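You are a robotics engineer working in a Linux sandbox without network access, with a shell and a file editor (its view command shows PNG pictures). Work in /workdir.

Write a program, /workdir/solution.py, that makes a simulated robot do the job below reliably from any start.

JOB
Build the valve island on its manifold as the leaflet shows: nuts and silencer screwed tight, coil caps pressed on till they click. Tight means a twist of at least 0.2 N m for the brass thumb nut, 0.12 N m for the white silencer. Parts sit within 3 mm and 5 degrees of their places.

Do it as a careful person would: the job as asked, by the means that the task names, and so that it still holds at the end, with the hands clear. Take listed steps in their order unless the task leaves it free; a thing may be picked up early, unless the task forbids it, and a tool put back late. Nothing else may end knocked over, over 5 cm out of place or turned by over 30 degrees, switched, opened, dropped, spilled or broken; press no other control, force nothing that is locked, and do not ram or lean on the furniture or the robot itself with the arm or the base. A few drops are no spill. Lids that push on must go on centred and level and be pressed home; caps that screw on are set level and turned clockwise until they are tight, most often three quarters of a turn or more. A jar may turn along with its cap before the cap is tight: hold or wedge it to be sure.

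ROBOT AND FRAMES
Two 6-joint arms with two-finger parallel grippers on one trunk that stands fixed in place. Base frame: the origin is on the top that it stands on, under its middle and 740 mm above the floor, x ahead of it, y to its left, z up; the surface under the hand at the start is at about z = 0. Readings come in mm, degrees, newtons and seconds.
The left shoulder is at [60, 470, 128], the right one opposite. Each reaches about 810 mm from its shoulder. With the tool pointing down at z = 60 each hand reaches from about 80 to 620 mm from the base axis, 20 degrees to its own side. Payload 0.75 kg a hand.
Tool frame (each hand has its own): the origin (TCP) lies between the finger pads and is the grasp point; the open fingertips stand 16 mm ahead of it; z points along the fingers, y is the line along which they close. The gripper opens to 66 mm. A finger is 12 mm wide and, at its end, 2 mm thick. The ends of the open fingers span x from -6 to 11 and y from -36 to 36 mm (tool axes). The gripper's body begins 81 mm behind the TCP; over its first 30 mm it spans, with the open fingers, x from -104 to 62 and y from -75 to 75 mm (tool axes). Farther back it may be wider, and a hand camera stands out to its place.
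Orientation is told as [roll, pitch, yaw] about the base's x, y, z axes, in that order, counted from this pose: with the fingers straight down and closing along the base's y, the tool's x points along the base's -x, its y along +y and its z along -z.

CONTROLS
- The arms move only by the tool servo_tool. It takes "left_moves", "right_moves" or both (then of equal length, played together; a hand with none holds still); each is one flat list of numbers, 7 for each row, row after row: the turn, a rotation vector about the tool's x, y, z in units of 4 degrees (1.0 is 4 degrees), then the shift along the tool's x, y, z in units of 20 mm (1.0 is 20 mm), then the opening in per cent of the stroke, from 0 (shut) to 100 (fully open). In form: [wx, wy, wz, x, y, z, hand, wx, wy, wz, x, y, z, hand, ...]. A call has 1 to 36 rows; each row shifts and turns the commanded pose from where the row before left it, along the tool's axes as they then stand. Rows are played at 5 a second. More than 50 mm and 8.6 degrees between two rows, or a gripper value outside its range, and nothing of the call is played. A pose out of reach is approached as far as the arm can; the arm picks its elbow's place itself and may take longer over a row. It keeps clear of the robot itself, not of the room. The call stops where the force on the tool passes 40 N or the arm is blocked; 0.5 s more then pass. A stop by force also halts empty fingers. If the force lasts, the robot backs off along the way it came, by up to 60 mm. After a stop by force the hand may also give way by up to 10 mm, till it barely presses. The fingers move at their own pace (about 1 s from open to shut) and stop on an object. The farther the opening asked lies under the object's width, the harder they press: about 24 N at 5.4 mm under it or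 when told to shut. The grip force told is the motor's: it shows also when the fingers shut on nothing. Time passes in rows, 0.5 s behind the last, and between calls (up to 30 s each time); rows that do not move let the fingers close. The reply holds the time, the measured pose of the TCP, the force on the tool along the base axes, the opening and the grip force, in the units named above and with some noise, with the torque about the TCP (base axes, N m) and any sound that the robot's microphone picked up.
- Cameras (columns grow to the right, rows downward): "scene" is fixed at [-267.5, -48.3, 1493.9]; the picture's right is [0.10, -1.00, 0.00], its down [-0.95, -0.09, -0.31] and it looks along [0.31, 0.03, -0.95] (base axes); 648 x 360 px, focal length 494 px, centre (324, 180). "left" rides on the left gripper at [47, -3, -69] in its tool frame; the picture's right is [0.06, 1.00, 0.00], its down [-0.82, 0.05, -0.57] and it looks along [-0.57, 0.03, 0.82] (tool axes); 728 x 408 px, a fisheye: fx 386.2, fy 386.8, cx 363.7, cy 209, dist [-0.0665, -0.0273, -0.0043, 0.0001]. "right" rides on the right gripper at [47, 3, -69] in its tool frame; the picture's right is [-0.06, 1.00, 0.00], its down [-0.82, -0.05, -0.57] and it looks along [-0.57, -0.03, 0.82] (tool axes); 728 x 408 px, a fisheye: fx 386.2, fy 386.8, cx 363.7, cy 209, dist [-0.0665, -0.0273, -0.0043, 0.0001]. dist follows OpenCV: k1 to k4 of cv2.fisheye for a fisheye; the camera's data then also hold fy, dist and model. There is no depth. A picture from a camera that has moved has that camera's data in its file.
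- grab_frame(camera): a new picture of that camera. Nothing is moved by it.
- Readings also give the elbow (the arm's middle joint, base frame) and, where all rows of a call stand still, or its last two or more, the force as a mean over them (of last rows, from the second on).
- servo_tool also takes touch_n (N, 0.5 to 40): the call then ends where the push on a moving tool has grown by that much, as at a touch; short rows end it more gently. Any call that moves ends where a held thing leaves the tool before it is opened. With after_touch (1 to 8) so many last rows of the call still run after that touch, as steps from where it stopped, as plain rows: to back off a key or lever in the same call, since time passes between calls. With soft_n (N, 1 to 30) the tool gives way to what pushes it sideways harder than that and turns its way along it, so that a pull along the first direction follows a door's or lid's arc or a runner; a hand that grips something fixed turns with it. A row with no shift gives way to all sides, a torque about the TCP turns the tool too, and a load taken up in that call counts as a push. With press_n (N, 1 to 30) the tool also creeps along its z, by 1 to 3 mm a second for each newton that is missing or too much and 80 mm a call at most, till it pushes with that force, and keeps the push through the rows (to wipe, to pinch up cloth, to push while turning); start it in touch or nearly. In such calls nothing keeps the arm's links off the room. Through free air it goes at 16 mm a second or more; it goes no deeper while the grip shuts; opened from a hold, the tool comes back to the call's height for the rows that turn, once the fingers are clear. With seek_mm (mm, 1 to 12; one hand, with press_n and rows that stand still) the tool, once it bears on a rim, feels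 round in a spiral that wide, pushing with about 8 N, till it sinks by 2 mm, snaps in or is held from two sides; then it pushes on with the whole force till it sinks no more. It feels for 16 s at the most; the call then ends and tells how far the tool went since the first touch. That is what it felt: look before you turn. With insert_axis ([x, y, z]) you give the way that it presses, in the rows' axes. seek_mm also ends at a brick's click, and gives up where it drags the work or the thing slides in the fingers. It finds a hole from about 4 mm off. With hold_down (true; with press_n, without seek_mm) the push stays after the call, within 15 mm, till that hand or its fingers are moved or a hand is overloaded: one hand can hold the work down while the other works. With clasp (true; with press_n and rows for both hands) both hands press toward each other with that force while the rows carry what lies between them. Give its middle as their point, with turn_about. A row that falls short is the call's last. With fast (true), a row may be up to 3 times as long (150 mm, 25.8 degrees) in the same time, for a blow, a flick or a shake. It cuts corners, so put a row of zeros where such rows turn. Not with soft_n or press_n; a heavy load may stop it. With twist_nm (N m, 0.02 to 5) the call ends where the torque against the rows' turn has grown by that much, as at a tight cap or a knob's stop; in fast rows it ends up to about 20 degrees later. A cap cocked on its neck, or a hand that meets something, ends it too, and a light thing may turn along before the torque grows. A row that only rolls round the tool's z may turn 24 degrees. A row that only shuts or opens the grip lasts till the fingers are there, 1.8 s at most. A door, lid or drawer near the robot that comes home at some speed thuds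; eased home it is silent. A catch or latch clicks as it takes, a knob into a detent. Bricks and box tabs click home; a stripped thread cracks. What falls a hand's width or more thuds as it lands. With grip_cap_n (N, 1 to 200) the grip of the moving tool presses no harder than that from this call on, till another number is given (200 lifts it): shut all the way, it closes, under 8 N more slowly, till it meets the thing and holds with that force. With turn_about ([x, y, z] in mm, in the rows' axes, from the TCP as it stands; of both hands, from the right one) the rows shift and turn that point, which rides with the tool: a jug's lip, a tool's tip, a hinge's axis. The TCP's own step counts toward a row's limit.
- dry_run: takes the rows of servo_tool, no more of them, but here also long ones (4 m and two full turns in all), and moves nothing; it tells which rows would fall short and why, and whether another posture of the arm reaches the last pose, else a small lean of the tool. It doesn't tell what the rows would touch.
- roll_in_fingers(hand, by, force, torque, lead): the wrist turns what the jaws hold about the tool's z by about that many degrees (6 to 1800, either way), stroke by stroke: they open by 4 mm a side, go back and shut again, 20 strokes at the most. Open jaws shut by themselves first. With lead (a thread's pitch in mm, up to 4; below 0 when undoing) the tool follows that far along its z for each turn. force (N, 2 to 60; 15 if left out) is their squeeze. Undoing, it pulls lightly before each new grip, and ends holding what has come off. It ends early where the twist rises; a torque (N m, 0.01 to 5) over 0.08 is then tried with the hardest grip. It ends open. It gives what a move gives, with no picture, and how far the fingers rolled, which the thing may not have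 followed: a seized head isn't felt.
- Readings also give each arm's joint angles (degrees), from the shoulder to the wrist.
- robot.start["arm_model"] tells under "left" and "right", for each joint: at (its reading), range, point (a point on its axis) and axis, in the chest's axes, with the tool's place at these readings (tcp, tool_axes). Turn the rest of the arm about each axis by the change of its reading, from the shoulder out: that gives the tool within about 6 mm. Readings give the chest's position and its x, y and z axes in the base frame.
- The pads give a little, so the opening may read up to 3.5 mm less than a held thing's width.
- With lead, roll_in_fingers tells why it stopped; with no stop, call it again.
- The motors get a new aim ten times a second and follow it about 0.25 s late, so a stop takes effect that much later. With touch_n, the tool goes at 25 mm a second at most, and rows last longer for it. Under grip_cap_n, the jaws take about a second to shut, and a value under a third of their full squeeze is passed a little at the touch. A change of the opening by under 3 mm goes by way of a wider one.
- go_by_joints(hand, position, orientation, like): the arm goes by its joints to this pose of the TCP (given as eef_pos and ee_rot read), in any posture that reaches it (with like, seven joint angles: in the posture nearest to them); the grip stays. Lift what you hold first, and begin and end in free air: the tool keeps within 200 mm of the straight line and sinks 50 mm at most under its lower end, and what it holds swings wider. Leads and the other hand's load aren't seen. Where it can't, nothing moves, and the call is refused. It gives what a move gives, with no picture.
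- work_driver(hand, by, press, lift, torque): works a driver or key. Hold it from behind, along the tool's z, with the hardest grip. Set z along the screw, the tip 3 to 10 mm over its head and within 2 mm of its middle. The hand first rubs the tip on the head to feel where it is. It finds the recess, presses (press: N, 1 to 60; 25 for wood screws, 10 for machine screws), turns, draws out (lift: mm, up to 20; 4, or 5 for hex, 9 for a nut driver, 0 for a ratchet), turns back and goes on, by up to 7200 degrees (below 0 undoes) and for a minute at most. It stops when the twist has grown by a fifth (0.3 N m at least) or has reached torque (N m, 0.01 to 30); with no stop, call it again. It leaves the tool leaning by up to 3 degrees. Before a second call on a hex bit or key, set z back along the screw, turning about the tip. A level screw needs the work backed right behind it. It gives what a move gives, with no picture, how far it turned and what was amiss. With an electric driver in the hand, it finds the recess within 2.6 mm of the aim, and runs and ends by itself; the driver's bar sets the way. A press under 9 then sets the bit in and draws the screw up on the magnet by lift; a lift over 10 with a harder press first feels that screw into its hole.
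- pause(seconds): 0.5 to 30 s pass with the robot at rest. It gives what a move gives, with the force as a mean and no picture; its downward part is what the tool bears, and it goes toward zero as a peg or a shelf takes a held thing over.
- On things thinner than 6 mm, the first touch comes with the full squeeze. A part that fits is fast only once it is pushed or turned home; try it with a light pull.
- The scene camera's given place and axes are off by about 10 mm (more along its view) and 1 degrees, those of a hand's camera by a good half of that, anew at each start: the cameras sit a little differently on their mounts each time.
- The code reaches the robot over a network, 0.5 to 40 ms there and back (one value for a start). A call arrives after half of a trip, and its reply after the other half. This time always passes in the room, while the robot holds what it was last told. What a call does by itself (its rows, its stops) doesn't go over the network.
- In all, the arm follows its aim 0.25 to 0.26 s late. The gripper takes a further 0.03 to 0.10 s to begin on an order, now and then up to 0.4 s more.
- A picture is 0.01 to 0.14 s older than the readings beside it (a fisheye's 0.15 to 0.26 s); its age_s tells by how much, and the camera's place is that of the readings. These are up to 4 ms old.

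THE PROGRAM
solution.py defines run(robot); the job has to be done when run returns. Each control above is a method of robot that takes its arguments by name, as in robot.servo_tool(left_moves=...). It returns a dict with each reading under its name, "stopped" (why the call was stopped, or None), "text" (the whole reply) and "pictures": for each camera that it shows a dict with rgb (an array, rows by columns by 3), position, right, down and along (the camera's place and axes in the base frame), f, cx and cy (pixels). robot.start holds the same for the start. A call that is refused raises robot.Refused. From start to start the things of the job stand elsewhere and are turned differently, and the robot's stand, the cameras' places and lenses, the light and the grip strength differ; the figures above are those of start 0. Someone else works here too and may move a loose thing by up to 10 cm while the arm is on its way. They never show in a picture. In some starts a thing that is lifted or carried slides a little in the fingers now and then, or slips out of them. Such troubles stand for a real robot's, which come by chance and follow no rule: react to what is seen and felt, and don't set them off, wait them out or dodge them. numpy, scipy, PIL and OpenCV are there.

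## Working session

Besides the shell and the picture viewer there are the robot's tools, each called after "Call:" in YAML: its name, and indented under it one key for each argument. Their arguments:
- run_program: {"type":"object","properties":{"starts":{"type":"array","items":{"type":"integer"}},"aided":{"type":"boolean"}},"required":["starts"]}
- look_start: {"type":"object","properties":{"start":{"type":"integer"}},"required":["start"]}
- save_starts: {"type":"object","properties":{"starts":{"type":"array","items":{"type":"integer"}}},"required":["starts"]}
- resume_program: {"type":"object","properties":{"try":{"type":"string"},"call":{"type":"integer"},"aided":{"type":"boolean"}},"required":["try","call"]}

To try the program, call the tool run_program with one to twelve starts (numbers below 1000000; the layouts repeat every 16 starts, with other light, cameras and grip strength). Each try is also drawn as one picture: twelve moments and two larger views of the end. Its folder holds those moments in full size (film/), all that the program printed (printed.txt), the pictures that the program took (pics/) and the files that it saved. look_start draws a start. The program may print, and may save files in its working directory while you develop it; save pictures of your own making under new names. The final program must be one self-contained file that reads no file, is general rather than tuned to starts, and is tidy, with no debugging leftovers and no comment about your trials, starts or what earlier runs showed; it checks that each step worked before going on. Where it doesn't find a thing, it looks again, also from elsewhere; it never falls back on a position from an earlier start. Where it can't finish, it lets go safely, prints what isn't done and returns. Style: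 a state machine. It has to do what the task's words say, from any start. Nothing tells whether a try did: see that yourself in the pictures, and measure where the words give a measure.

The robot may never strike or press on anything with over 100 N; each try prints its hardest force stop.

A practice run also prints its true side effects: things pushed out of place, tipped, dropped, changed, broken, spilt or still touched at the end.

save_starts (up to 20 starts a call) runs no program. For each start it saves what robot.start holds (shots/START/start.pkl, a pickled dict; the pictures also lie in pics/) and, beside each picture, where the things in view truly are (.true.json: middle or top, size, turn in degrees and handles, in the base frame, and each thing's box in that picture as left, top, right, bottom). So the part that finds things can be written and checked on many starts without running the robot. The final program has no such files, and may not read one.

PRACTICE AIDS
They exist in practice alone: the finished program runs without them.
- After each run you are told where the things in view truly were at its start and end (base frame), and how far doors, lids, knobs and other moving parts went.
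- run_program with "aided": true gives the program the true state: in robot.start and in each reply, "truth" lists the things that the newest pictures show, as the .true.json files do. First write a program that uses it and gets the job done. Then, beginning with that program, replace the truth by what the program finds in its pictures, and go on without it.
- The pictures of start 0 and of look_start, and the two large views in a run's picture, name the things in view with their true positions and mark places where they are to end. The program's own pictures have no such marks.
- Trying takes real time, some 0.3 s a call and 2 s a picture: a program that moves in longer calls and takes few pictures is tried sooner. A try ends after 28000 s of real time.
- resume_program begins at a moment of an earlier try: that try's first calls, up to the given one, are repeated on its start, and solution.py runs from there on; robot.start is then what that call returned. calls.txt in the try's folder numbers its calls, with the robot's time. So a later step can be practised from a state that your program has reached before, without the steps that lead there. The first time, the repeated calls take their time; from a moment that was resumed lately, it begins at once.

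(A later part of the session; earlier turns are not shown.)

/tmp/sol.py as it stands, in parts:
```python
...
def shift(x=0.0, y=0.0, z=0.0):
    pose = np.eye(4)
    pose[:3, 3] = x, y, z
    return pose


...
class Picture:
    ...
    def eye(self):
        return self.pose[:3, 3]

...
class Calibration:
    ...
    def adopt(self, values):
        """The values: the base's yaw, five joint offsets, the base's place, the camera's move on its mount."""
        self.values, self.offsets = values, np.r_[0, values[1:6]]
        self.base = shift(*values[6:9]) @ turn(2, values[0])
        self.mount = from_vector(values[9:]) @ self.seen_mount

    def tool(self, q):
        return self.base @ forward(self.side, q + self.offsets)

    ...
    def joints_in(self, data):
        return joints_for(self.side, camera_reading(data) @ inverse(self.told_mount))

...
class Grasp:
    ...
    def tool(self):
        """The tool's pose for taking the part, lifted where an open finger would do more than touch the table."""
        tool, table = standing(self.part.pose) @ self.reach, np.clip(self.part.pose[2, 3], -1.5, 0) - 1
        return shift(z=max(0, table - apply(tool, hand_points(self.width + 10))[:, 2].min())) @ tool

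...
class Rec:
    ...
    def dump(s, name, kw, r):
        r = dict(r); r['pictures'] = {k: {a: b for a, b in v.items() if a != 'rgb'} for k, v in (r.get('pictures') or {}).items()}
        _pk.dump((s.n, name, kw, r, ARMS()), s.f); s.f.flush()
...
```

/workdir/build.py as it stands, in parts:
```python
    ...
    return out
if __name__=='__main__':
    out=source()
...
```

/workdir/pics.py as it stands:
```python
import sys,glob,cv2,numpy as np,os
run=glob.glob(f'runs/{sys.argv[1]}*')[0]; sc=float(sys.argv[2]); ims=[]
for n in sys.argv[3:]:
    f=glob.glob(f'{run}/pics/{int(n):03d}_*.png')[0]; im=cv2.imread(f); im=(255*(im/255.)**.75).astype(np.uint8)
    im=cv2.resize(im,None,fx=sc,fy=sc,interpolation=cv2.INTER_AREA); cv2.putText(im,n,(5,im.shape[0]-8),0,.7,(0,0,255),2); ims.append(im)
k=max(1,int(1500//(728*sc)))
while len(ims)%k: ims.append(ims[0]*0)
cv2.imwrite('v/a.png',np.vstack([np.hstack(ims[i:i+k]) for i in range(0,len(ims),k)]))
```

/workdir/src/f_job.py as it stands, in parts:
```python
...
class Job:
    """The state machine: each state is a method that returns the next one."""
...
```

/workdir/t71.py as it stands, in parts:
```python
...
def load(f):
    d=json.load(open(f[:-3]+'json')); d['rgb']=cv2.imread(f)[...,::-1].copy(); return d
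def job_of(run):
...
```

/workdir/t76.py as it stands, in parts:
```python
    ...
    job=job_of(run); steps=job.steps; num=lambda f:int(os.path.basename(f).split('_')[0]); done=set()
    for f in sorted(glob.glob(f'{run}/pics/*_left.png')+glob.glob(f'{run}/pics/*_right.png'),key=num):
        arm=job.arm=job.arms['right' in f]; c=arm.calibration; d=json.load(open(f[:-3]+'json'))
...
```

Call:
run_program:
  starts: [204,205,206,207,208,209,210,211,212,213,214,215]
  aided: false

```text
start 204: the program ran to its end; ended at 1781 s after 1051 calls; force stops 0; side effects: none; picture: runs/040_start204/film.png
truly, at the start (base frame, mm): green seal plate middle [430.0, 439.0, 16.0], turned -90.0 degrees; blue valve middle [266.0, 210.0, 32.0], turned 164.0 degrees; black coil middle [286.0, -281.0, 15.0], turned -72.0 degrees; green seal plate middle [430.0, 383.0, 16.0], turned -90.0 degrees; silver valve middle [201.0, 400.0, 32.0], turned -85.0 degrees; black coil middle [463.0, -217.0, 15.0], turned 114.0 degrees; green seal plate middle [430.0, 327.0, 16.0], turned -90.0 degrees; silver valve middle [462.0, 172.0, 32.0], turned 162.0 degrees; black coil middle [327.0, -357.0, 15.0], turned 67.0 degrees; green seal plate middle [432.0, 274.0, 16.0], turned -89.0 degrees; blue valve middle [571.0, 340.0, 32.0], turned 115.0 degrees; black coil middle [288.0, -181.0, 15.0], turned -115.0 degrees; clamp bar middle [201.0, 59.0, 4.0], turned -82.0 degrees; yellow coil cap middle [390.0, -358.0, 7.0], turned -15.0 degrees; yellow coil cap middle [451.0, 38.0, 7.0], turned -16.0 degrees; yellow coil cap middle [484.0, -270.0, 7.0], turned 129.0 degrees
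truly, at the end (base frame, mm): green seal plate middle [370.0, -28.0, 34.0], turned -90.0 degrees; blue valve middle [370.0, 117.0, 67.0], turned -90.0 degrees; black coil middle [382.0, -27.0, 74.0], turned -90.0 degrees; green seal plate middle [371.0, 21.0, 34.0], turned -89.0 degrees; silver valve middle [370.0, 21.0, 67.0], turned -91.0 degrees; black coil middle [382.0, 68.0, 74.0], turned -90.0 degrees; silver valve middle [370.0, 69.0, 67.0], turned -90.0 degrees; black coil middle [382.0, 21.0, 74.0], turned -89.0 degrees; green seal plate middle [370.0, 117.0, 34.0], turned -90.0 degrees; blue valve middle [370.0, -27.0, 67.0], turned -90.0 degrees; black coil middle [382.0, 117.0, 74.0], turned -90.0 degrees; clamp bar middle [347.0, 46.0, 63.0], turned -90.0 degrees; yellow coil cap middle [387.0, 21.0, 97.0], turned 15.0 degrees; yellow coil cap middle [387.0, 117.0, 97.0], turned -106.0 degrees; yellow coil cap middle [387.0, 68.0, 98.0], turned 126.0 degrees; yellow coil cap middle [387.0, -27.0, 97.0], turned 167.0 degrees
Trouble: stopped in row 2 (right hand): the held thing left the tool; the commanded pose is now the measured one
Trouble: stopped in row 10 (left hand): the held thing left the tool; the commanded pose is now the measured one
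The valve island is built.

start 205: the program ran to its end; ended at 1975 s after 999 calls; force stops 0; side effects: vi nut1 on the floor; picture: runs/040_start205/film.png
truly, at the start (base frame, mm): green seal plate middle [380.0, 339.0, 16.0], turned -90.0 degrees; blue valve middle [237.0, 167.0, 32.0], turned -71.0 degrees; black coil middle [485.0, -412.0, 15.0], turned 3.0 degrees; green seal plate middle [380.0, 283.0, 16.0], turned -90.0 degrees; silver valve middle [101.0, 270.0, 32.0], turned -31.0 degrees; black coil middle [203.0, -373.0, 15.0], turned 112.0 degrees; green seal plate middle [379.0, 233.0, 16.0], turned -91.0 degrees; silver valve middle [527.0, 289.0, 32.0], turned -96.0 degrees; black coil middle [400.0, -142.0, 15.0], turned -59.0 degrees; green seal plate middle [381.0, 185.0, 16.0], turned -87.0 degrees; blue valve middle [237.0, 249.0, 32.0], turned -61.0 degrees; black coil middle [121.0, -271.0, 15.0], turned 81.0 degrees; clamp bar middle [195.0, -55.0, 12.0], turned -90.0 degrees; yellow coil cap middle [296.0, -265.0, 7.0], turned -10.0 degrees; yellow coil cap middle [384.0, -365.0, 7.0], turned 148.0 degrees; yellow coil cap middle [186.0, -261.0, 7.0], turned -43.0 degrees
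truly, at the end (base frame, mm): green seal plate middle [320.0, -128.0, 34.0], turned 90.0 degrees; blue valve middle [320.0, 17.0, 67.0], turned -90.0 degrees; black coil middle [485.0, -412.0, 15.0], turned 3.0 degrees; green seal plate middle [319.0, -79.0, 34.0], turned 90.0 degrees; silver valve middle [320.0, -31.0, 67.0], turned -90.0 degrees; black coil middle [203.0, -373.0, 15.0], turned 112.0 degrees; silver valve middle [320.0, -79.0, 67.0], turned -90.0 degrees; black coil middle [400.0, -142.0, 15.0], turned -59.0 degrees; green seal plate middle [321.0, 17.0, 34.0], turned -90.0 degrees; blue valve middle [320.0, -127.0, 67.0], turned -90.0 degrees; black coil middle [121.0, -271.0, 15.0], turned 81.0 degrees; clamp bar middle [299.0, -56.0, 63.0], turned -90.0 degrees; yellow coil cap middle [296.0, -265.0, 7.0], turned -10.0 degrees; yellow coil cap middle [384.0, -365.0, 7.0], turned 148.0 degrees; yellow coil cap middle [186.0, -261.0, 7.0], turned -43.0 degrees; yellow coil cap middle [475.0, -474.0, 7.0], turned -43.0 degrees
Trouble: no clamp bar can be taken
Trouble: no clamp bar can be taken
Trouble: the fingers missed the brass nut
Trouble: the fingers cannot get down beside the brass nut
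Trouble: the fingers missed the brass nut
Not done: brass nut, brass nut, silencer, coil, coil, coil, coil, coil cap, coil cap, coil cap, coil cap

start 206: the program ran to its end; ended at 1528 s after 855 calls; force stops 0; side effects: none; picture: runs/040_start206/film.png
truly, at the start (base frame, mm): green seal plate middle [380.0, 339.0, 16.0], turned -90.0 degrees; blue valve middle [104.0, 317.0, 32.0], turned -158.0 degrees; black coil middle [114.0, 78.0, 15.0], turned 135.0 degrees; green seal plate middle [379.0, 280.0, 16.0], turned -91.0 degrees; silver valve middle [563.0, 333.0, 32.0], turned -7.0 degrees; black coil middle [412.0, -549.0, 15.0], turned -143.0 degrees; green seal plate middle [380.0, 227.0, 16.0], turned -90.0 degrees; silver valve middle [242.0, 276.0, 32.0], turned 144.0 degrees; black coil middle [511.0, -369.0, 15.0], turned -142.0 degrees; green seal plate middle [379.0, 170.0, 16.0], turned -90.0 degrees; blue valve middle [183.0, 172.0, 32.0], turned 37.0 degrees; black coil middle [322.0, -322.0, 15.0], turned 171.0 degrees; clamp bar middle [234.0, -50.0, 4.0], turned -85.0 degrees; yellow coil cap middle [44.0, -203.0, 7.0], turned 108.0 degrees; yellow coil cap middle [240.0, -351.0, 7.0], turned -120.0 degrees; yellow coil cap middle [390.0, -365.0, 7.0], turned 3.0 degrees
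truly, at the end (base frame, mm): green seal plate middle [320.0, -127.0, 34.0], turned -90.0 degrees; blue valve middle [320.0, -127.0, 67.0], turned -90.0 degrees; black coil middle [332.0, 17.0, 74.0], turned -90.0 degrees; green seal plate middle [320.0, -79.0, 34.0], turned -90.0 degrees; silver valve middle [320.0, -79.0, 67.0], turned -90.0 degrees; black coil middle [332.0, -127.0, 74.0], turned -90.0 degrees; green seal plate middle [321.0, -31.0, 34.0], turned -90.0 degrees; silver valve middle [320.0, -31.0, 67.0], turned -90.0 degrees; black coil middle [331.0, -80.0, 74.0], turned -90.0 degrees; blue valve middle [320.0, 17.0, 67.0], turned -90.0 degrees; black coil middle [332.0, -31.0, 74.0], turned -90.0 degrees; clamp bar middle [298.0, -55.0, 63.0], turned -90.0 degrees; yellow coil cap middle [337.0, -127.0, 97.0], turned 108.0 degrees; yellow coil cap middle [337.0, -31.0, 97.0], turned -120.0 degrees; yellow coil cap middle [337.0, -79.0, 97.0], turned 4.0 degrees; yellow coil cap middle [337.0, 17.0, 97.0], turned 141.0 degrees
The valve island is built.

start 207: the program ran to its end; ended at 1667 s after 950 calls; force stops 0; side effects: none; picture: runs/040_start207/film.png
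truly, at the start (base frame, mm): green seal plate middle [430.0, 339.0, 16.0], turned -90.0 degrees; blue valve middle [342.0, 457.0, 32.0], turned 116.0 degrees; black coil middle [356.0, -262.0, 15.0], turned -146.0 degrees; green seal plate middle [430.0, 283.0, 16.0], turned -90.0 degrees; silver valve middle [291.0, 177.0, 32.0], turned 14.0 degrees; black coil middle [87.0, -194.0, 15.0], turned -109.0 degrees; green seal plate middle [430.0, 229.0, 16.0], turned -92.0 degrees; silver valve middle [592.0, 196.0, 32.0], turned -144.0 degrees; black coil middle [217.0, -482.0, 15.0], turned -137.0 degrees; green seal plate middle [430.0, 171.0, 16.0], turned -90.0 degrees; blue valve middle [292.0, 263.0, 32.0], turned -83.0 degrees; black coil middle [537.0, -409.0, 15.0], turned -113.0 degrees; clamp bar middle [224.0, -57.0, 9.0], turned -81.0 degrees; yellow coil cap middle [303.0, -309.0, 7.0], turned 56.0 degrees; yellow coil cap middle [377.0, -530.0, 7.0], turned -61.0 degrees; yellow coil cap middle [383.0, -354.0, 7.0], turned -138.0 degrees
truly, at the end (base frame, mm): green seal plate middle [371.0, -127.0, 34.0], turned -89.0 degrees; blue valve middle [370.0, -127.0, 67.0], turned -90.0 degrees; black coil middle [381.0, 18.0, 74.0], turned -90.0 degrees; green seal plate middle [370.0, -79.0, 34.0], turned 90.0 degrees; silver valve middle [370.0, -31.0, 67.0], turned -90.0 degrees; black coil middle [382.0, -31.0, 74.0], turned -90.0 degrees; green seal plate middle [371.0, -31.0, 34.0], turned -90.0 degrees; silver valve middle [370.0, -79.0, 67.0], turned -89.0 degrees; black coil middle [382.0, -126.0, 74.0], turned -90.0 degrees; green seal plate middle [370.0, 17.0, 34.0], turned -90.0 degrees; blue valve middle [370.0, 17.0, 67.0], turned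 -90.0 degrees; black coil middle [382.0, -78.0, 74.0], turned -89.0 degrees; clamp bar middle [348.0, -55.0, 63.0], turned -90.0 degrees; yellow coil cap middle [387.0, 17.0, 97.0], turned 86.0 degrees; yellow coil cap middle [387.0, -79.0, 97.0], turned -61.0 degrees; yellow coil cap middle [387.0, -31.0, 97.0], turned -169.0 degrees
Trouble: stopped in row 5 (right hand): the held thing left the tool; the commanded pose is now the measured one
The seal plate does not sit on its seat.
Trouble: stopped in row 9 (left hand): the held thing left the tool; the commanded pose is now the measured one
The valve island is built.

start 208: the program ran to its end; ended at 1384 s after 835 calls; force stops 0; side effects: none; picture: runs/040_start208/film.png
truly, at the start (base frame, mm): green seal plate middle [330.0, 339.0, 16.0], turned -90.0 degrees; blue valve middle [70.0, 313.0, 32.0], turned 109.0 degrees; black coil middle [291.0, -343.0, 15.0], turned 10.0 degrees; green seal plate middle [330.0, 283.0, 16.0], turned -90.0 degrees; silver valve middle [227.0, 413.0, 32.0], turned 80.0 degrees; black coil middle [493.0, -496.0, 15.0], turned -58.0 degrees; green seal plate middle [330.0, 227.0, 16.0], turned -90.0 degrees; silver valve middle [441.0, 239.0, 32.0], turned -48.0 degrees; black coil middle [389.0, -185.0, 15.0], turned -174.0 degrees; green seal plate middle [330.0, 171.0, 16.0], turned -90.0 degrees; blue valve middle [174.0, 288.0, 32.0], turned -130.0 degrees; black coil middle [339.0, -256.0, 15.0], turned 134.0 degrees; clamp bar middle [140.0, -10.0, 10.0], turned -112.0 degrees; yellow coil cap middle [44.0, -281.0, 7.0], turned -60.0 degrees; yellow coil cap middle [204.0, -302.0, 7.0], turned 70.0 degrees; yellow coil cap middle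 [374.0, -506.0, 7.0], turned -50.0 degrees
truly, at the end (base frame, mm): green seal plate middle [270.0, -126.0, 34.0], turned -90.0 degrees; blue valve middle [270.0, -127.0, 67.0], turned -90.0 degrees; black coil middle [282.0, -79.0, 74.0], turned -90.0 degrees; green seal plate middle [271.0, -79.0, 34.0], turned -90.0 degrees; silver valve middle [270.0, -79.0, 67.0], turned -90.0 degrees; black coil middle [282.0, -127.0, 74.0], turned -90.0 degrees; green seal plate middle [271.0, -31.0, 34.0], turned -90.0 degrees; silver valve middle [271.0, -31.0, 67.0], turned -90.0 degrees; black coil middle [283.0, 18.0, 74.0], turned -90.0 degrees; green seal plate middle [270.0, 17.0, 34.0], turned -90.0 degrees; blue valve middle [270.0, 17.0, 67.0], turned -90.0 degrees; black coil middle [282.0, -30.0, 74.0], turned -90.0 degrees; clamp bar middle [248.0, -54.0, 63.0], turned -90.0 degrees; yellow coil cap middle [288.0, -30.0, 97.0], turned -60.0 degrees; yellow coil cap middle [287.0, -127.0, 97.0], turned -18.0 degrees; yellow coil cap middle [287.0, 17.0, 97.0], turned 70.0 degrees
Trouble: the brass nut has tipped in the fingers
The valve island is built.

start 209: the program ran to its end; ended at 1530 s after 858 calls; force stops 0; side effects: none; picture: runs/040_start209/film.png
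truly, at the start (base frame, mm): green seal plate middle [430.0, 339.0, 16.0], turned -90.0 degrees; blue valve middle [264.0, 356.0, 32.0], turned 154.0 degrees; black coil middle [277.0, -204.0, 15.0], turned 93.0 degrees; green seal plate middle [430.0, 283.0, 16.0], turned -90.0 degrees; silver valve middle [266.0, 248.0, 32.0], turned -13.0 degrees; black coil middle [302.0, -156.0, 15.0], turned 81.0 degrees; green seal plate middle [430.0, 227.0, 16.0], turned -90.0 degrees; silver valve middle [451.0, -25.0, 32.0], turned -92.0 degrees; black coil middle [204.0, -296.0, 15.0], turned 175.0 degrees; green seal plate middle [429.0, 169.0, 16.0], turned -96.0 degrees; blue valve middle [551.0, 291.0, 32.0], turned 122.0 degrees; black coil middle [260.0, -390.0, 15.0], turned -68.0 degrees; clamp bar middle [213.0, -17.0, 4.0], turned -91.0 degrees; yellow coil cap middle [121.0, 7.0, 7.0], turned 137.0 degrees; yellow coil cap middle [164.0, -101.0, 7.0], turned -174.0 degrees; yellow coil cap middle [386.0, -354.0, 7.0], turned 4.0 degrees
truly, at the end (base frame, mm): green seal plate middle [370.0, -127.0, 34.0], turned -90.0 degrees; blue valve middle [370.0, -127.0, 67.0], turned -90.0 degrees; black coil middle [382.0, 18.0, 74.0], turned -90.0 degrees; green seal plate middle [370.0, -79.0, 34.0], turned -90.0 degrees; silver valve middle [370.0, -79.0, 67.0], turned -90.0 degrees; black coil middle [381.0, -128.0, 74.0], turned -90.0 degrees; green seal plate middle [371.0, -31.0, 34.0], turned -90.0 degrees; silver valve middle [370.0, -31.0, 67.0], turned -90.0 degrees; black coil middle [381.0, -31.0, 74.0], turned -90.0 degrees; green seal plate middle [371.0, 17.0, 34.0], turned -90.0 degrees; blue valve middle [370.0, 17.0, 67.0], turned -90.0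 degrees; black coil middle [382.0, -78.0, 74.0], turned -90.0 degrees; clamp bar middle [347.0, -56.0, 63.0], turned 90.0 degrees; yellow coil cap middle [387.0, -127.0, 97.0], turned 137.0 degrees; yellow coil cap middle [387.0, 17.0, 97.0], turned -174.0 degrees; yellow coil cap middle [387.0, -31.0, 97.0], turned 132.0 degrees
The valve island is built.

start 210: the program ran to its end; ended at 1617 s after 928 calls; force stops 0; side effects: none; picture: runs/040_start210/film.png
truly, at the start (base frame, mm): green seal plate middle [428.0, 386.0, 16.0], turned -89.0 degrees; blue valve middle [453.0, 495.0, 32.0], turned -131.0 degrees; black coil middle [303.0, -382.0, 15.0], turned -57.0 degrees; green seal plate middle [431.0, 329.0, 16.0], turned -90.0 degrees; silver valve middle [191.0, 391.0, 32.0], turned -59.0 degrees; black coil middle [413.0, -287.0, 15.0], turned 29.0 degrees; green seal plate middle [430.0, 271.0, 16.0], turned -86.0 degrees; silver valve middle [163.0, 182.0, 32.0], turned 83.0 degrees; black coil middle [110.0, -77.0, 15.0], turned -3.0 degrees; green seal plate middle [430.0, 221.0, 16.0], turned -90.0 degrees; blue valve middle [244.0, 291.0, 32.0], turned -47.0 degrees; black coil middle [557.0, -397.0, 15.0], turned 2.0 degrees; clamp bar middle [232.0, 14.0, 12.0], turned -88.0 degrees; yellow coil cap middle [231.0, -301.0, 7.0], turned -57.0 degrees; yellow coil cap middle [283.0, -141.0, 7.0], turned -69.0 degrees; yellow coil cap middle [388.0, -346.0, 7.0], turned 55.0 degrees
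truly, at the end (base frame, mm): green seal plate middle [369.0, -77.0, 34.0], turned -90.0 degrees; blue valve middle [370.0, -77.0, 67.0], turned -90.0 degrees; black coil middle [381.0, -29.0, 74.0], turned -90.0 degrees; green seal plate middle [369.0, -29.0, 34.0], turned -90.0 degrees; silver valve middle [370.0, -29.0, 67.0], turned -90.0 degrees; black coil middle [382.0, 19.0, 74.0], turned -91.0 degrees; green seal plate middle [370.0, 20.0, 34.0], turned -90.0 degrees; silver valve middle [370.0, 19.0, 67.0], turned -90.0 degrees; black coil middle [382.0, 67.0, 74.0], turned -90.0 degrees; blue valve middle [370.0, 67.0, 67.0], turned -90.0 degrees; black coil middle [381.0, -77.0, 74.0], turned -90.0 degrees; clamp bar middle [348.0, -4.0, 63.0], turned -90.0 degrees; yellow coil cap middle [387.0, -29.0, 97.0], turned -57.0 degrees; yellow coil cap middle [387.0, 19.0, 97.0], turned -38.0 degrees; yellow coil cap middle [387.0, -77.0, 97.0], turned 55.0 degrees; yellow coil cap middle [387.0, 67.0, 97.0], turned -180.0 degrees
Trouble: stopped in row 11 (left hand): the held thing left the tool; the commanded pose is now the measured one
The valve island is built.

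start 211: the program ran to its end; ended at 1445 s after 795 calls; force stops 0; side effects: none; picture: runs/040_start211/film.png
truly, at the start (base frame, mm): green seal plate middle [430.0, 439.0, 16.0], turned -90.0 degrees; blue valve middle [320.0, 363.0, 32.0], turned 84.0 degrees; black coil middle [338.0, -123.0, 15.0], turned 175.0 degrees; green seal plate middle [429.0, 387.0, 16.0], turned -90.0 degrees; silver valve middle [188.0, 358.0, 32.0], turned -47.0 degrees; black coil middle [103.0, -271.0, 15.0], turned 96.0 degrees; green seal plate middle [430.0, 327.0, 16.0], turned -90.0 degrees; silver valve middle [166.0, 124.0, 32.0], turned 140.0 degrees; black coil middle [436.0, -125.0, 15.0], turned 144.0 degrees; green seal plate middle [429.0, 271.0, 16.0], turned -96.0 degrees; blue valve middle [551.0, 464.0, 32.0], turned 49.0 degrees; black coil middle [244.0, -373.0, 15.0], turned 31.0 degrees; clamp bar middle [267.0, 25.0, 10.0], turned -102.0 degrees; yellow coil cap middle [317.0, -267.0, 7.0], turned 121.0 degrees; yellow coil cap middle [166.0, -31.0, 7.0], turned -147.0 degrees; yellow coil cap middle [415.0, -472.0, 7.0], turned -104.0 degrees
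truly, at the end (base frame, mm): green seal plate middle [370.0, 21.0, 34.0], turned -90.0 degrees; blue valve middle [370.0, 117.0, 67.0], turned -90.0 degrees; black coil middle [381.0, 118.0, 74.0], turned -90.0 degrees; silver valve middle [370.0, 21.0, 67.0], turned -90.0 degrees; black coil middle [381.0, 70.0, 74.0], turned -90.0 degrees; green seal plate middle [370.0, 117.0, 34.0], turned -90.0 degrees; silver valve middle [370.0, 69.0, 67.0], turned -89.0 degrees; black coil middle [381.0, -26.0, 74.0], turned -90.0 degrees; green seal plate middle [371.0, -27.0, 34.0], turned -90.0 degrees; blue valve middle [370.0, -27.0, 67.0], turned -90.0 degrees; black coil middle [382.0, 22.0, 74.0], turned -90.0 degrees; clamp bar middle [349.0, 44.0, 63.0], turned 90.0 degrees; yellow coil cap middle [387.0, 21.0, 97.0], turned 150.0 degrees; yellow coil cap middle [387.0, 117.0, 97.0], turned -147.0 degrees; yellow coil cap middle [387.0, -27.0, 97.0], turned -104.0 degrees; yellow coil cap middle [387.0, 69.0, 97.0], turned -161.0 degrees
The valve island is built.

start 212: the program ran to its end; ended at 1637 s after 974 calls; force stops 0; side effects: none; picture: runs/040_start212/film.png
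truly, at the start (base frame, mm): green seal plate middle [429.0, 385.0, 16.0], turned -92.0 degrees; blue valve middle [265.0, 428.0, 32.0], turned -127.0 degrees; black coil middle [469.0, -150.0, 15.0], turned -165.0 degrees; green seal plate middle [431.0, 321.0, 16.0], turned -92.0 degrees; silver valve middle [514.0, 379.0, 32.0], turned -154.0 degrees; black coil middle [193.0, -127.0, 15.0], turned -112.0 degrees; green seal plate middle [430.0, 277.0, 16.0], turned -90.0 degrees; silver valve middle [166.0, 157.0, 32.0], turned 24.0 degrees; black coil middle [145.0, -320.0, 15.0], turned -35.0 degrees; green seal plate middle [430.0, 221.0, 16.0], turned -90.0 degrees; blue valve middle [451.0, 45.0, 32.0], turned -96.0 degrees; black coil middle [369.0, -255.0, 15.0], turned -14.0 degrees; clamp bar middle [280.0, -28.0, 8.0], turned -96.0 degrees; yellow coil cap middle [329.0, -340.0, 7.0], turned 5.0 degrees; yellow coil cap middle [396.0, -455.0, 7.0], turned -92.0 degrees; yellow coil cap middle [426.0, -211.0, 7.0], turned 49.0 degrees
truly, at the end (base frame, mm): green seal plate middle [370.0, -77.0, 34.0], turned -90.0 degrees; blue valve middle [370.0, 67.0, 67.0], turned -90.0 degrees; black coil middle [381.0, -77.0, 74.0], turned -90.0 degrees; green seal plate middle [370.0, -29.0, 34.0], turned -90.0 degrees; silver valve middle [370.0, -29.0, 67.0], turned -90.0 degrees; black coil middle [382.0, 67.0, 74.0], turned -90.0 degrees; silver valve middle [370.0, 19.0, 67.0], turned -90.0 degrees; black coil middle [382.0, -28.0, 74.0], turned -90.0 degrees; blue valve middle [370.0, -77.0, 67.0], turned -90.0 degrees; black coil middle [382.0, 19.0, 74.0], turned -90.0 degrees; clamp bar middle [348.0, -4.0, 63.0], turned -90.0 degrees;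 yellow coil cap middle [387.0, 19.0, 97.0], turned 35.0 degrees; yellow coil cap middle [387.0, -29.0, 97.0], turned -121.0 degrees; yellow coil cap middle [387.0, 67.0, 97.0], turned 50.0 degrees; yellow coil cap middle [387.0, -77.0, 97.0], turned -116.0 degrees; brass thumb nut middle [348.0, 115.0, 74.0], turned -72.0 degrees
Trouble: no coil can be taken
The valve island is built.

start 213: the program ran to its end; ended at 1853 s after 1043 calls; force stops 0; side effects: none; picture: runs/040_start213/film.png
truly, at the start (base frame, mm): green seal plate middle [430.0, 439.0, 16.0], turned -90.0 degrees; blue valve middle [221.0, 238.0, 32.0], turned 115.0 degrees; black coil middle [170.0, 144.0, 15.0], turned 161.0 degrees; green seal plate middle [430.0, 383.0, 16.0], turned -90.0 degrees; silver valve middle [309.0, 473.0, 32.0], turned 152.0 degrees; black coil middle [313.0, -147.0, 15.0], turned 79.0 degrees; green seal plate middle [430.0, 327.0, 16.0], turned -90.0 degrees; silver valve middle [156.0, 18.0, 32.0], turned 117.0 degrees; black coil middle [437.0, -94.0, 15.0], turned -108.0 degrees; green seal plate middle [430.0, 271.0, 16.0], turned -90.0 degrees; blue valve middle [191.0, 319.0, 32.0], turned -70.0 degrees; black coil middle [413.0, -161.0, 15.0], turned -114.0 degrees; clamp bar middle [254.0, 42.0, 12.0], turned -95.0 degrees; yellow coil cap middle [483.0, 140.0, 7.0], turned 132.0 degrees; yellow coil cap middle [620.0, -147.0, 7.0], turned 130.0 degrees; yellow coil cap middle [299.0, -411.0, 7.0], turned -158.0 degrees
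truly, at the end (base frame, mm): green seal plate middle [370.0, -26.0, 34.0], turned -90.0 degrees; blue valve middle [370.0, 117.0, 67.0], turned -90.0 degrees; black coil middle [382.0, 117.0, 74.0], turned -90.0 degrees; silver valve middle [370.0, 21.0, 67.0], turned -90.0 degrees; black coil middle [382.0, 21.0, 74.0], turned -90.0 degrees; green seal plate middle [370.0, 70.0, 34.0], turned -90.0 degrees; silver valve middle [370.0, 69.0, 67.0], turned -90.0 degrees; black coil middle [382.0, 69.0, 74.0], turned -90.0 degrees; green seal plate middle [371.0, 117.0, 34.0], turned -90.0 degrees; blue valve middle [370.0, -27.0, 67.0], turned -89.0 degrees; black coil middle [382.0, -27.0, 74.0], turned -90.0 degrees; clamp bar middle [349.0, 45.0, 63.0], turned -90.0 degrees; yellow coil cap middle [387.0, 117.0, 97.0], turned 72.0 degrees; yellow coil cap middle [387.0, -27.0, 97.0], turned -82.0 degrees; yellow coil cap middle [387.0, 21.0, 97.0], turned -127.0 degrees; yellow coil cap middle [387.0, 69.0, 97.0], turned 133.0 degrees
Trouble: stopped in row 10 (right hand): the held thing left the tool; the commanded pose is now the measured one
Trouble: stopped in row 9 (right hand): the held thing left the tool; the commanded pose is now the measured one
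The valve island is built.

start 214: the program ran to its end; ended at 2216 s after 1399 calls; force stops 0; side effects: none; picture: runs/040_start214/film.png
truly, at the start (base frame, mm): green seal plate middle [430.0, 432.0, 16.0], turned -90.0 degrees; blue valve middle [239.0, 354.0, 32.0], turned 56.0 degrees; black coil middle [367.0, -173.0, 15.0], turned -109.0 degrees; green seal plate middle [430.0, 383.0, 16.0], turned -90.0 degrees; silver valve middle [267.0, 442.0, 32.0], turned -9.0 degrees; black coil middle [438.0, -212.0, 15.0], turned -14.0 degrees; green seal plate middle [430.0, 327.0, 16.0], turned -90.0 degrees; silver valve middle [466.0, 172.0, 32.0], turned -18.0 degrees; black coil middle [313.0, -281.0, 15.0], turned 6.0 degrees; green seal plate middle [430.0, 271.0, 16.0], turned -90.0 degrees; blue valve middle [329.0, 293.0, 32.0], turned 105.0 degrees; black coil middle [128.0, -366.0, 15.0], turned 90.0 degrees; clamp bar middle [236.0, 63.0, 12.0], turned -90.0 degrees; yellow coil cap middle [391.0, -357.0, 7.0], turned -106.0 degrees; yellow coil cap middle [240.0, -320.0, 7.0], turned -110.0 degrees; yellow coil cap middle [450.0, 67.0, 7.0], turned -26.0 degrees
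truly, at the end (base frame, mm): green seal plate middle [370.0, -28.0, 34.0], turned -90.0 degrees; blue valve middle [370.0, -27.0, 67.0], turned -90.0 degrees; black coil middle [383.0, 116.0, 74.0], turned -90.0 degrees; silver valve middle [370.0, 21.0, 67.0], turned -90.0 degrees; black coil middle [382.0, 68.0, 74.0], turned -91.0 degrees; silver valve middle [370.0, 69.0, 67.0], turned -90.0 degrees; black coil middle [382.0, 20.0, 74.0], turned -90.0 degrees; blue valve middle [370.0, 117.0, 67.0], turned -90.0 degrees; black coil middle [250.0, -186.0, 15.0], turned -89.0 degrees; clamp bar middle [349.0, 46.0, 63.0], turned -90.0 degrees; yellow coil cap middle [391.0, -357.0, 7.0], turned -106.0 degrees; yellow coil cap middle [240.0, -320.0, 7.0], turned -110.0 degrees; yellow coil cap middle [450.0, 67.0, 7.0], turned -26.0 degrees; yellow coil cap middle [241.0, -107.0, 7.0], turned -174.0 degrees; brass thumb nut middle [348.0, 165.0, 74.0], turned 105.0 degrees; brass thumb nut middle [348.0, -75.0, 74.0], turned 83.0 degrees
Trouble: no coil can be taken
Trouble: no coil can be taken
Trouble: no coil can be taken
Not done: coil, coil cap, coil cap, coil cap, coil cap

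start 215: the program ran to its end; ended at 1627 s after 946 calls; force stops 0; side effects: none; picture: runs/040_start215/film.png
truly, at the start (base frame, mm): green seal plate middle [380.0, 389.0, 16.0], turned -90.0 degrees; blue valve middle [100.0, 56.0, 32.0], turned -140.0 degrees; black coil middle [207.0, -499.0, 15.0], turned 46.0 degrees; green seal plate middle [379.0, 341.0, 16.0], turned -89.0 degrees; silver valve middle [259.0, 227.0, 32.0], turned -144.0 degrees; black coil middle [518.0, -185.0, 15.0], turned -123.0 degrees; green seal plate middle [377.0, 275.0, 16.0], turned -89.0 degrees; silver valve middle [75.0, 170.0, 32.0], turned -117.0 degrees; black coil middle [243.0, -252.0, 15.0], turned -12.0 degrees; green seal plate middle [380.0, 221.0, 16.0], turned -90.0 degrees; blue valve middle [282.0, 442.0, 32.0], turned 31.0 degrees; black coil middle [266.0, -373.0, 15.0], turned -64.0 degrees; clamp bar middle [197.0, -6.0, 12.0], turned -88.0 degrees; yellow coil cap middle [388.0, -273.0, 7.0], turned 82.0 degrees; yellow coil cap middle [108.0, -210.0, 7.0], turned 53.0 degrees; yellow coil cap middle [236.0, -314.0, 7.0], turned -124.0 degrees
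truly, at the end (base frame, mm): green seal plate middle [321.0, -76.0, 34.0], turned -90.0 degrees; blue valve middle [320.0, -77.0, 67.0], turned -90.0 degrees; black coil middle [331.0, -77.0, 74.0], turned -91.0 degrees; silver valve middle [320.0, -29.0, 67.0], turned -90.0 degrees; black coil middle [332.0, 66.0, 74.0], turned -90.0 degrees; green seal plate middle [320.0, 20.0, 34.0], turned -90.0 degrees; silver valve middle [320.0, 19.0, 67.0], turned -90.0 degrees; black coil middle [332.0, 20.0, 74.0], turned -90.0 degrees; green seal plate middle [320.0, 67.0, 34.0], turned -90.0 degrees; blue valve middle [320.0, 67.0, 67.0], turned -90.0 degrees; black coil middle [331.0, -28.0, 74.0], turned -90.0 degrees; clamp bar middle [297.0, -6.0, 63.0], turned -90.0 degrees; yellow coil cap middle [337.0, 67.0, 97.0], turned 142.0 degrees; yellow coil cap middle [337.0, 19.0, 97.0], turned 54.0 degrees; yellow coil cap middle [337.0, -29.0, 97.0], turned -124.0 degrees; yellow coil cap middle [337.0, -77.0, 97.0], turned 105.0 degrees
Trouble: the fingers missed the coil
The valve island is built.
```

```bash
cd /workdir; export OMP_NUM_THREADS=1 OPENBLAS_NUM_THREADS=1; (nice python3 measure.py runs/040_start20[46789] runs/040_start21[01235] > v/m040.txt 2>&1 &); cat > t79.py <<'E'
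from t71 import *
run=f'runs/040_start{sys.argv[1]}'; job=job_of(run); num=lambda f:int(os.path.basename(f).split('_')[0])
pickle.dump([(a.calibration.values,a.calibration.seen_mount) for a in job.arms],open(f'v/cal{sys.argv[1]}.pkl','wb'))
print('base',job.arms[0].calibration.base[:3,3],job.arms[1].calibration.base[:3,3])
out=[]
for f in sorted(glob.glob(f'{run}/pics/*_left.png')+glob.glob(f'{run}/pics/*_right.png'),key=num):
    if num(f)<int(sys.argv[2]): continue
    c=job.arms['right' in f].calibration; d=json.load(open(f[:-3]+'json')); T=c.tool(c.joints_in(d))
    out.append(f"{num(f)}{'R' if 'right' in f else 'L'}{T[:3,3].round().astype(int).tolist()}".replace(' ',''))
print(' '.join(out[:int(sys.argv[3])]))
E
python3 t79.py 214 780 110; python3 t79.py 205 520 70
```

```text
base [-362.78  -44.24   -0.4 ] [-361.61  -47.48    2.37]
780R[-167,-299,227] 783R[-95,-454,317] 786R[-53,-413,316] 789R[-92,-332,318] 792R[-93,-333,321] 795R[-147,-140,304] 800L[-95,359,316] 803L[-49,318,311] 806L[-90,239,313] 809L[-93,241,319] 812L[-147,47,301] 816L[-146,100,342] 819L[-66,379,298] 822L[-26,339,298] 825L[-66,259,299] 828L[-67,261,304] 831L[-123,67,286] 836R[-143,-191,339] 839R[-69,-473,300] 842R[-27,-433,302] 845R[-67,-353,302] 848R[-68,-354,307] 851R[-123,-161,289] 993R[-427,-496,145] 996R[-327,-384,186] 999R[-384,-444,229] 1002R[-390,-451,229] 1005R[-119,-211,326] 1008R[-43,-494,286] 1011R[-4,-453,288] 1014R[-43,-374,287] 1017R[-44,-375,293] 1020R[-99,-182,274] 1025L[-118,118,321] 1028L[-42,399,283] 1031L[-3,359,284] 1034L[-41,280,285] 1037L[-42,281,288] 1041L[-98,89,271] 1044L[-93,358,314] 1047L[-53,319,315] 1050L[-91,239,314] 1053L[-92,241,318] 1056L[-149,46,301] 1061R[-96,-452,318] 1064R[-50,-414,314] 1067R[-91,-331,316] 1070R[-92,-334,321] 1073R[-148,-141,304] 1080L[111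,35,25] 1083L[89,85,139] 1086L[-1,-14,142] 1089L[-19,30,218] 1092L[24,93,219] 1095L[-145,101,344] 1098L[-69,378,299] 1101L[-28,338,299] 1104L[-67,259,299] 1107L[-67,261,304] 1110L[-122,68,286] 1115R[-143,-191,338] 1118R[-69,-473,300] 1121R[-27,-434,301] 1124R[-67,-353,302] 1127R[-69,-354,307] 1130R[-123,-161,289] 1134R[-120,-213,331] 1137R[-43,-493,287] 1140R[-3,-453,287] 1143R[-43,-373,288] 1146R[-44,-376,292] 1149R[-98,-182,274] 1154L[-116,117,319] 1157L[-44,399,285] 1160L[-2,359,284] 1163L[-41,279,285] 1166L[-42,282,289] 1169L[-98,88,270] 1173L[-27,153,77] 1176L[8,214,146] 1179L[-72,109,143] 1183L[-38,148,230] 1186L[-39,165,232] 1189L[-93,357,314] 1192L[-53,319,315] 1195L[-91,239,313] 1198L[-92,242,319] 1201L[-148,46,302] 1206R[-95,-453,319] 1209R[-50,-413,313] 1212R[-90,-332,316] 1215R[-93,-334,321] 1218R[-148,-141,305] 1221R[-146,-194,347] 1224R[-67,-473,300] 1227R[-27,-435,301] 1230R[-67,-353,302] 1233R[-69,-354,307] 1236R[-122,-161,289] 1242L[-141,97,336] 1245L[-68,378,299] 1248L[-27,340,298] 1251L[-66,259,299] 1254L[-67,262,304] 1257L[-122,67,286] 1264L[-315,305,192] 1269L[-463,470,157] 1272L[-365,507,239] 1276L[-377,374,230] 1280L[-119,114,320]
base [-327.97   55.12   -0.01] [-308.83   53.08    0.43]
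520L[-225,-83,57] 531L[-25,121,125] 535L[-28,118,102] 549L[22,162,188] 553L[-84,86,188] 556L[-92,134,261] 559L[-36,186,267] 562L[60,249,93] 565L[6,186,94] 568L[29,208,155] 571L[28,221,152] 575L[-84,218,331] 578L[1,493,283] 581L[40,454,283] 584L[-2,375,285] 587L[-2,376,289] 590L[-60,186,272] 595R[-63,-108,323] 598R[14,-386,285] 601R[56,-348,285] 604R[17,-267,287] 608R[14,-270,290] 611R[-43,-78,274] 617L[82,409,72] 620L[91,473,144] 623L[62,347,141] 627L[76,397,228] 630L[68,412,228] 633L[45,446,90] 636L[26,372,89] 639L[37,401,150] 642L[31,409,150] 646L[95,333,104] 649L[59,263,105] 652L[74,292,167] 655L[72,298,166] 658L[-54,454,320] 661L[-9,414,313] 664L[-51,335,313] 667L[-114,144,302] 673R[-37,-348,316] 676R[6,-308,312] 679R[-33,-226,314] 682R[-36,-230,319] 685R[-93,-37,303] 691L[46,408,69] 694L[54,472,141] 698L[15,347,136] 701L[33,396,224] 704L[26,412,225] 708L[48,408,64] 718L[55,473,135] 721L[17,347,131] 724L[36,396,216] 727L[28,413,218] 732L[30,409,65] 736L[47,427,58] 739L[55,475,126] 742L[22,348,120] 745L[37,399,207] 748L[30,413,207] 751L[-105,193,340] 754L[-29,474,300] 757L[15,433,300] 760L[-27,354,299] 764L[-27,357,303] 767L[-87,164,288] 772R[-87,-90,336] 775R[-12,-369,297] 778R[31,-327,299]
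```

View /workdir/runs/040_start214/film.png

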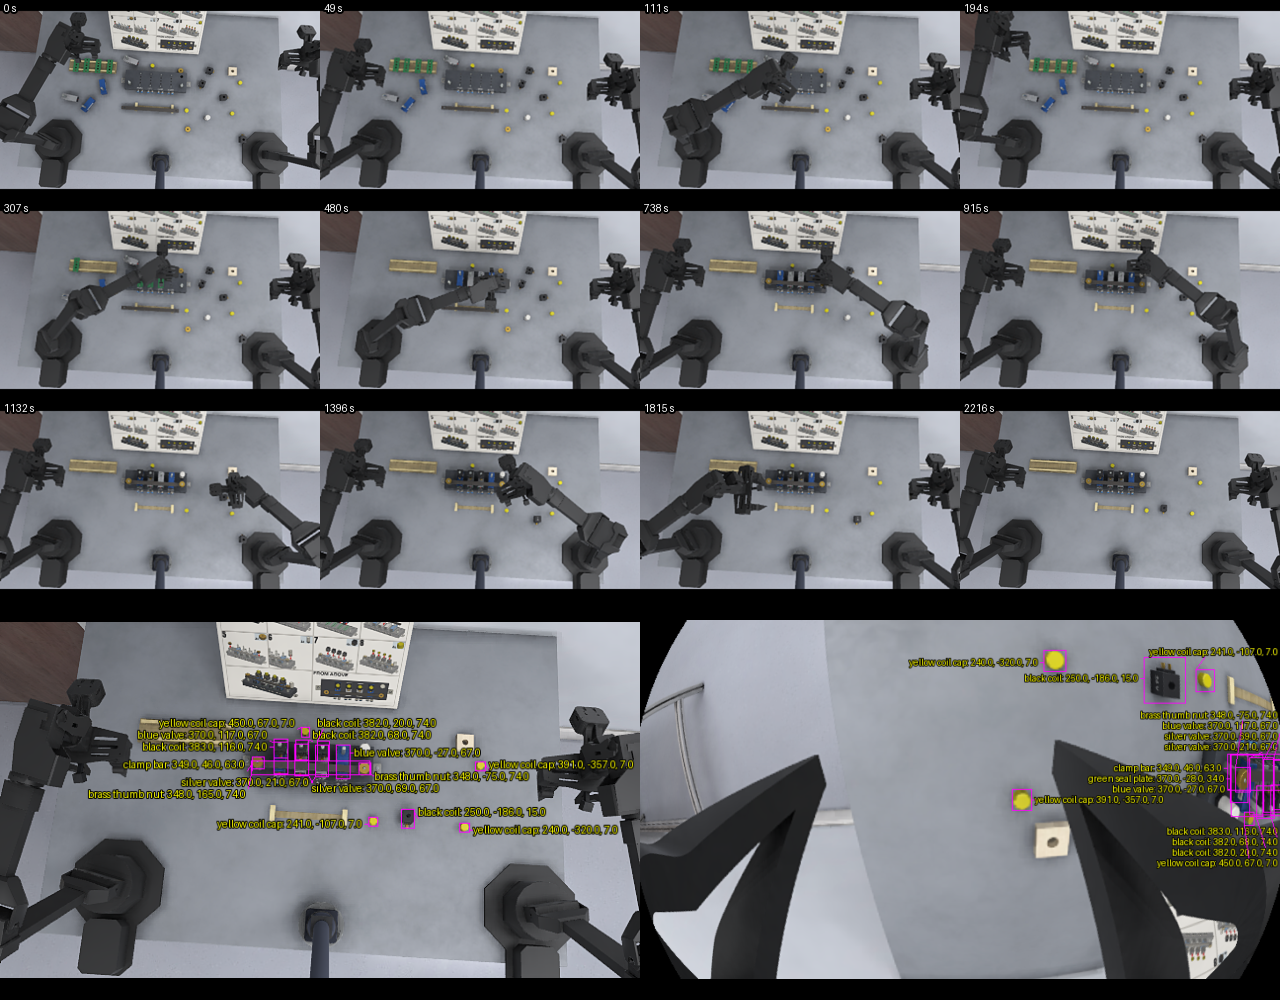

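```bash
cd /workdir; export OMP_NUM_THREADS=1 OPENBLAS_NUM_THREADS=1; cat > t80.py <<'E'
from t71 import *
def quick(k):
    job=m.Job(types.SimpleNamespace(start=S))
    for a,(v,sm) in zip(job.arms,pickle.load(open(f'v/cal{k}.pkl','rb'))): a.calibration.seen_mount=sm; a.calibration.adopt(v)
    job.fixed={m.ROBOT:job.arms[0].calibration.base,m.MANIFOLD:np.eye(4),m.LEAFLET:m.shift(x=120)@m.LEAFLET_LEAN}
    return job
num=lambda f:int(os.path.basename(f).split('_')[0])
if __name__=='__main__':
  job=quick(sys.argv[1]); run=f'runs/040_start{sys.argv[1]}'
  for lo,hi in zip(sys.argv[2::2],sys.argv[3::2]):
    out=[]
    for f in sorted(glob.glob(f'{run}/pics/*_left.png')+glob.glob(f'{run}/pics/*_right.png'),key=num):
        if int(lo)<=num(f)<=int(hi):
            c=job.arms['right' in f].calibration; d=json.load(open(f[:-3]+'json')); T=c.tool(c.joints_in(d))
            out.append(f"{num(f)}{'R' if 'right' in f else 'L'}{T[:3,3].round().astype(int).tolist()}".replace(' ',''))
    print(' '.join(out)); print()
E
python3 t80.py 214 600 780 1280 1700; awk '{print $4}' runs/040_start214/calls.txt | awk 'NR>560{ if($1=="dry_run"){c++} else { if(c>1) printf "dry x%d before %d; ", c, NR; c=0 } }'; echo; awk 'NR>1{d=$2-p; if(d>20) printf "%d:%.0f ", $1,$2} {p=$2}' runs/040_start214/calls.txt; ls runs/040_start214/film
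```

```text
601R[28,-121,102] 605R[-11,-213,71] 614R[-168,-46,52] 625L[-184,-57,70] 634L[21,72,137] 646L[21,72,111] 652R[66,-265,71] 662R[-167,-45,53] 672L[-184,-54,69] 681L[19,24,140] 692L[20,24,114] 699R[-56,-336,72] 708R[-168,-46,52] 718L[-196,-62,64] 728L[17,-22,141] 743L[19,-24,114] 749R[-243,-387,84] 758R[-162,-321,64] 767R[-144,-296,74] 770R[-217,-269,144] 774R[-109,-334,140] 777R[-159,-305,227] 780R[-167,-299,227]

1280L[-119,114,320] 1283L[-42,397,284] 1287L[-3,358,284] 1290L[-41,279,284] 1293L[-42,281,289] 1296L[-98,89,271] 1301R[-117,-212,323] 1304R[-44,-493,285] 1307R[-4,-453,286] 1310R[-42,-373,288] 1313R[-44,-376,291] 1316R[-99,-181,275] 1319R[-94,-452,316] 1322R[-53,-414,317] 1325R[-91,-332,317] 1328R[-92,-335,322] 1331R[-148,-140,304] 1336L[-95,358,316] 1339L[-50,318,310] 1342L[-89,238,312] 1345L[-92,240,318] 1348L[-147,46,301] 1352L[-145,100,341] 1355L[-67,377,298] 1358L[-27,340,298] 1361L[-65,259,299] 1364L[-67,262,303] 1367L[-121,68,286] 1372R[-141,-190,339] 1375R[-70,-472,302] 1378R[-28,-434,302] 1381R[-67,-354,302] 1384R[-69,-354,307] 1387R[-122,-162,289] 1410R[-218,-266,143] 1414R[-111,-333,142] 1417R[-163,-303,226] 1420R[-169,-299,227] 1424R[-175,-295,72] 1433R[-131,-281,49] 1440R[-185,-242,140] 1443R[-82,-311,141] 1446R[-129,-279,225] 1449R[-137,-274,227] 1453R[-114,-270,72] 1463R[-123,-233,48]

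dry x136 before 927; dry x2 before 1193; dry x18 before 1337; 
1319:2099 00_0s.png
01_49s.png
02_111s.png
03_194s.png
04_307s.png
05_480s.png
06_738s.png
07_915s.png
08_1132s.png
09_1396s.png
10_1815s.png
11_2216s.png
```

```bash
cd /workdir; export OMP_NUM_THREADS=1 OPENBLAS_NUM_THREADS=1; python3 t80.py 205 380 535; python3 pics.py 040_start205 0.7 520 531 535 549 553 556 >/dev/null
```

```text
380R[-187,62,69] 390R[-4,-72,84] 400R[-3,-73,87] 407L[-140,42,132] 410L[-75,50,133] 413L[-107,70,66] 418R[-140,53,139] 422R[-80,37,140] 425R[-169,67,147] 428R[-53,12,148] 431R[-95,-17,223] 434R[-160,12,221] 442L[70,90,108] 445L[132,103,125] 448L[140,162,129] 451L[96,90,87] 454L[58,100,122] 457L[113,170,125] 465R[-20,-139,143] 468R[38,-119,145] 472R[-34,-86,148] 475R[28,-162,102] 479R[1,-129,157] 482R[7,-121,158] 486R[-157,5,141] 489R[-94,-5,140] 492R[-125,-14,69] 504R[-21,1,110] 514R[-21,3,98] 520L[-225,-83,57] 531L[-25,121,125] 535L[-28,118,102]
```

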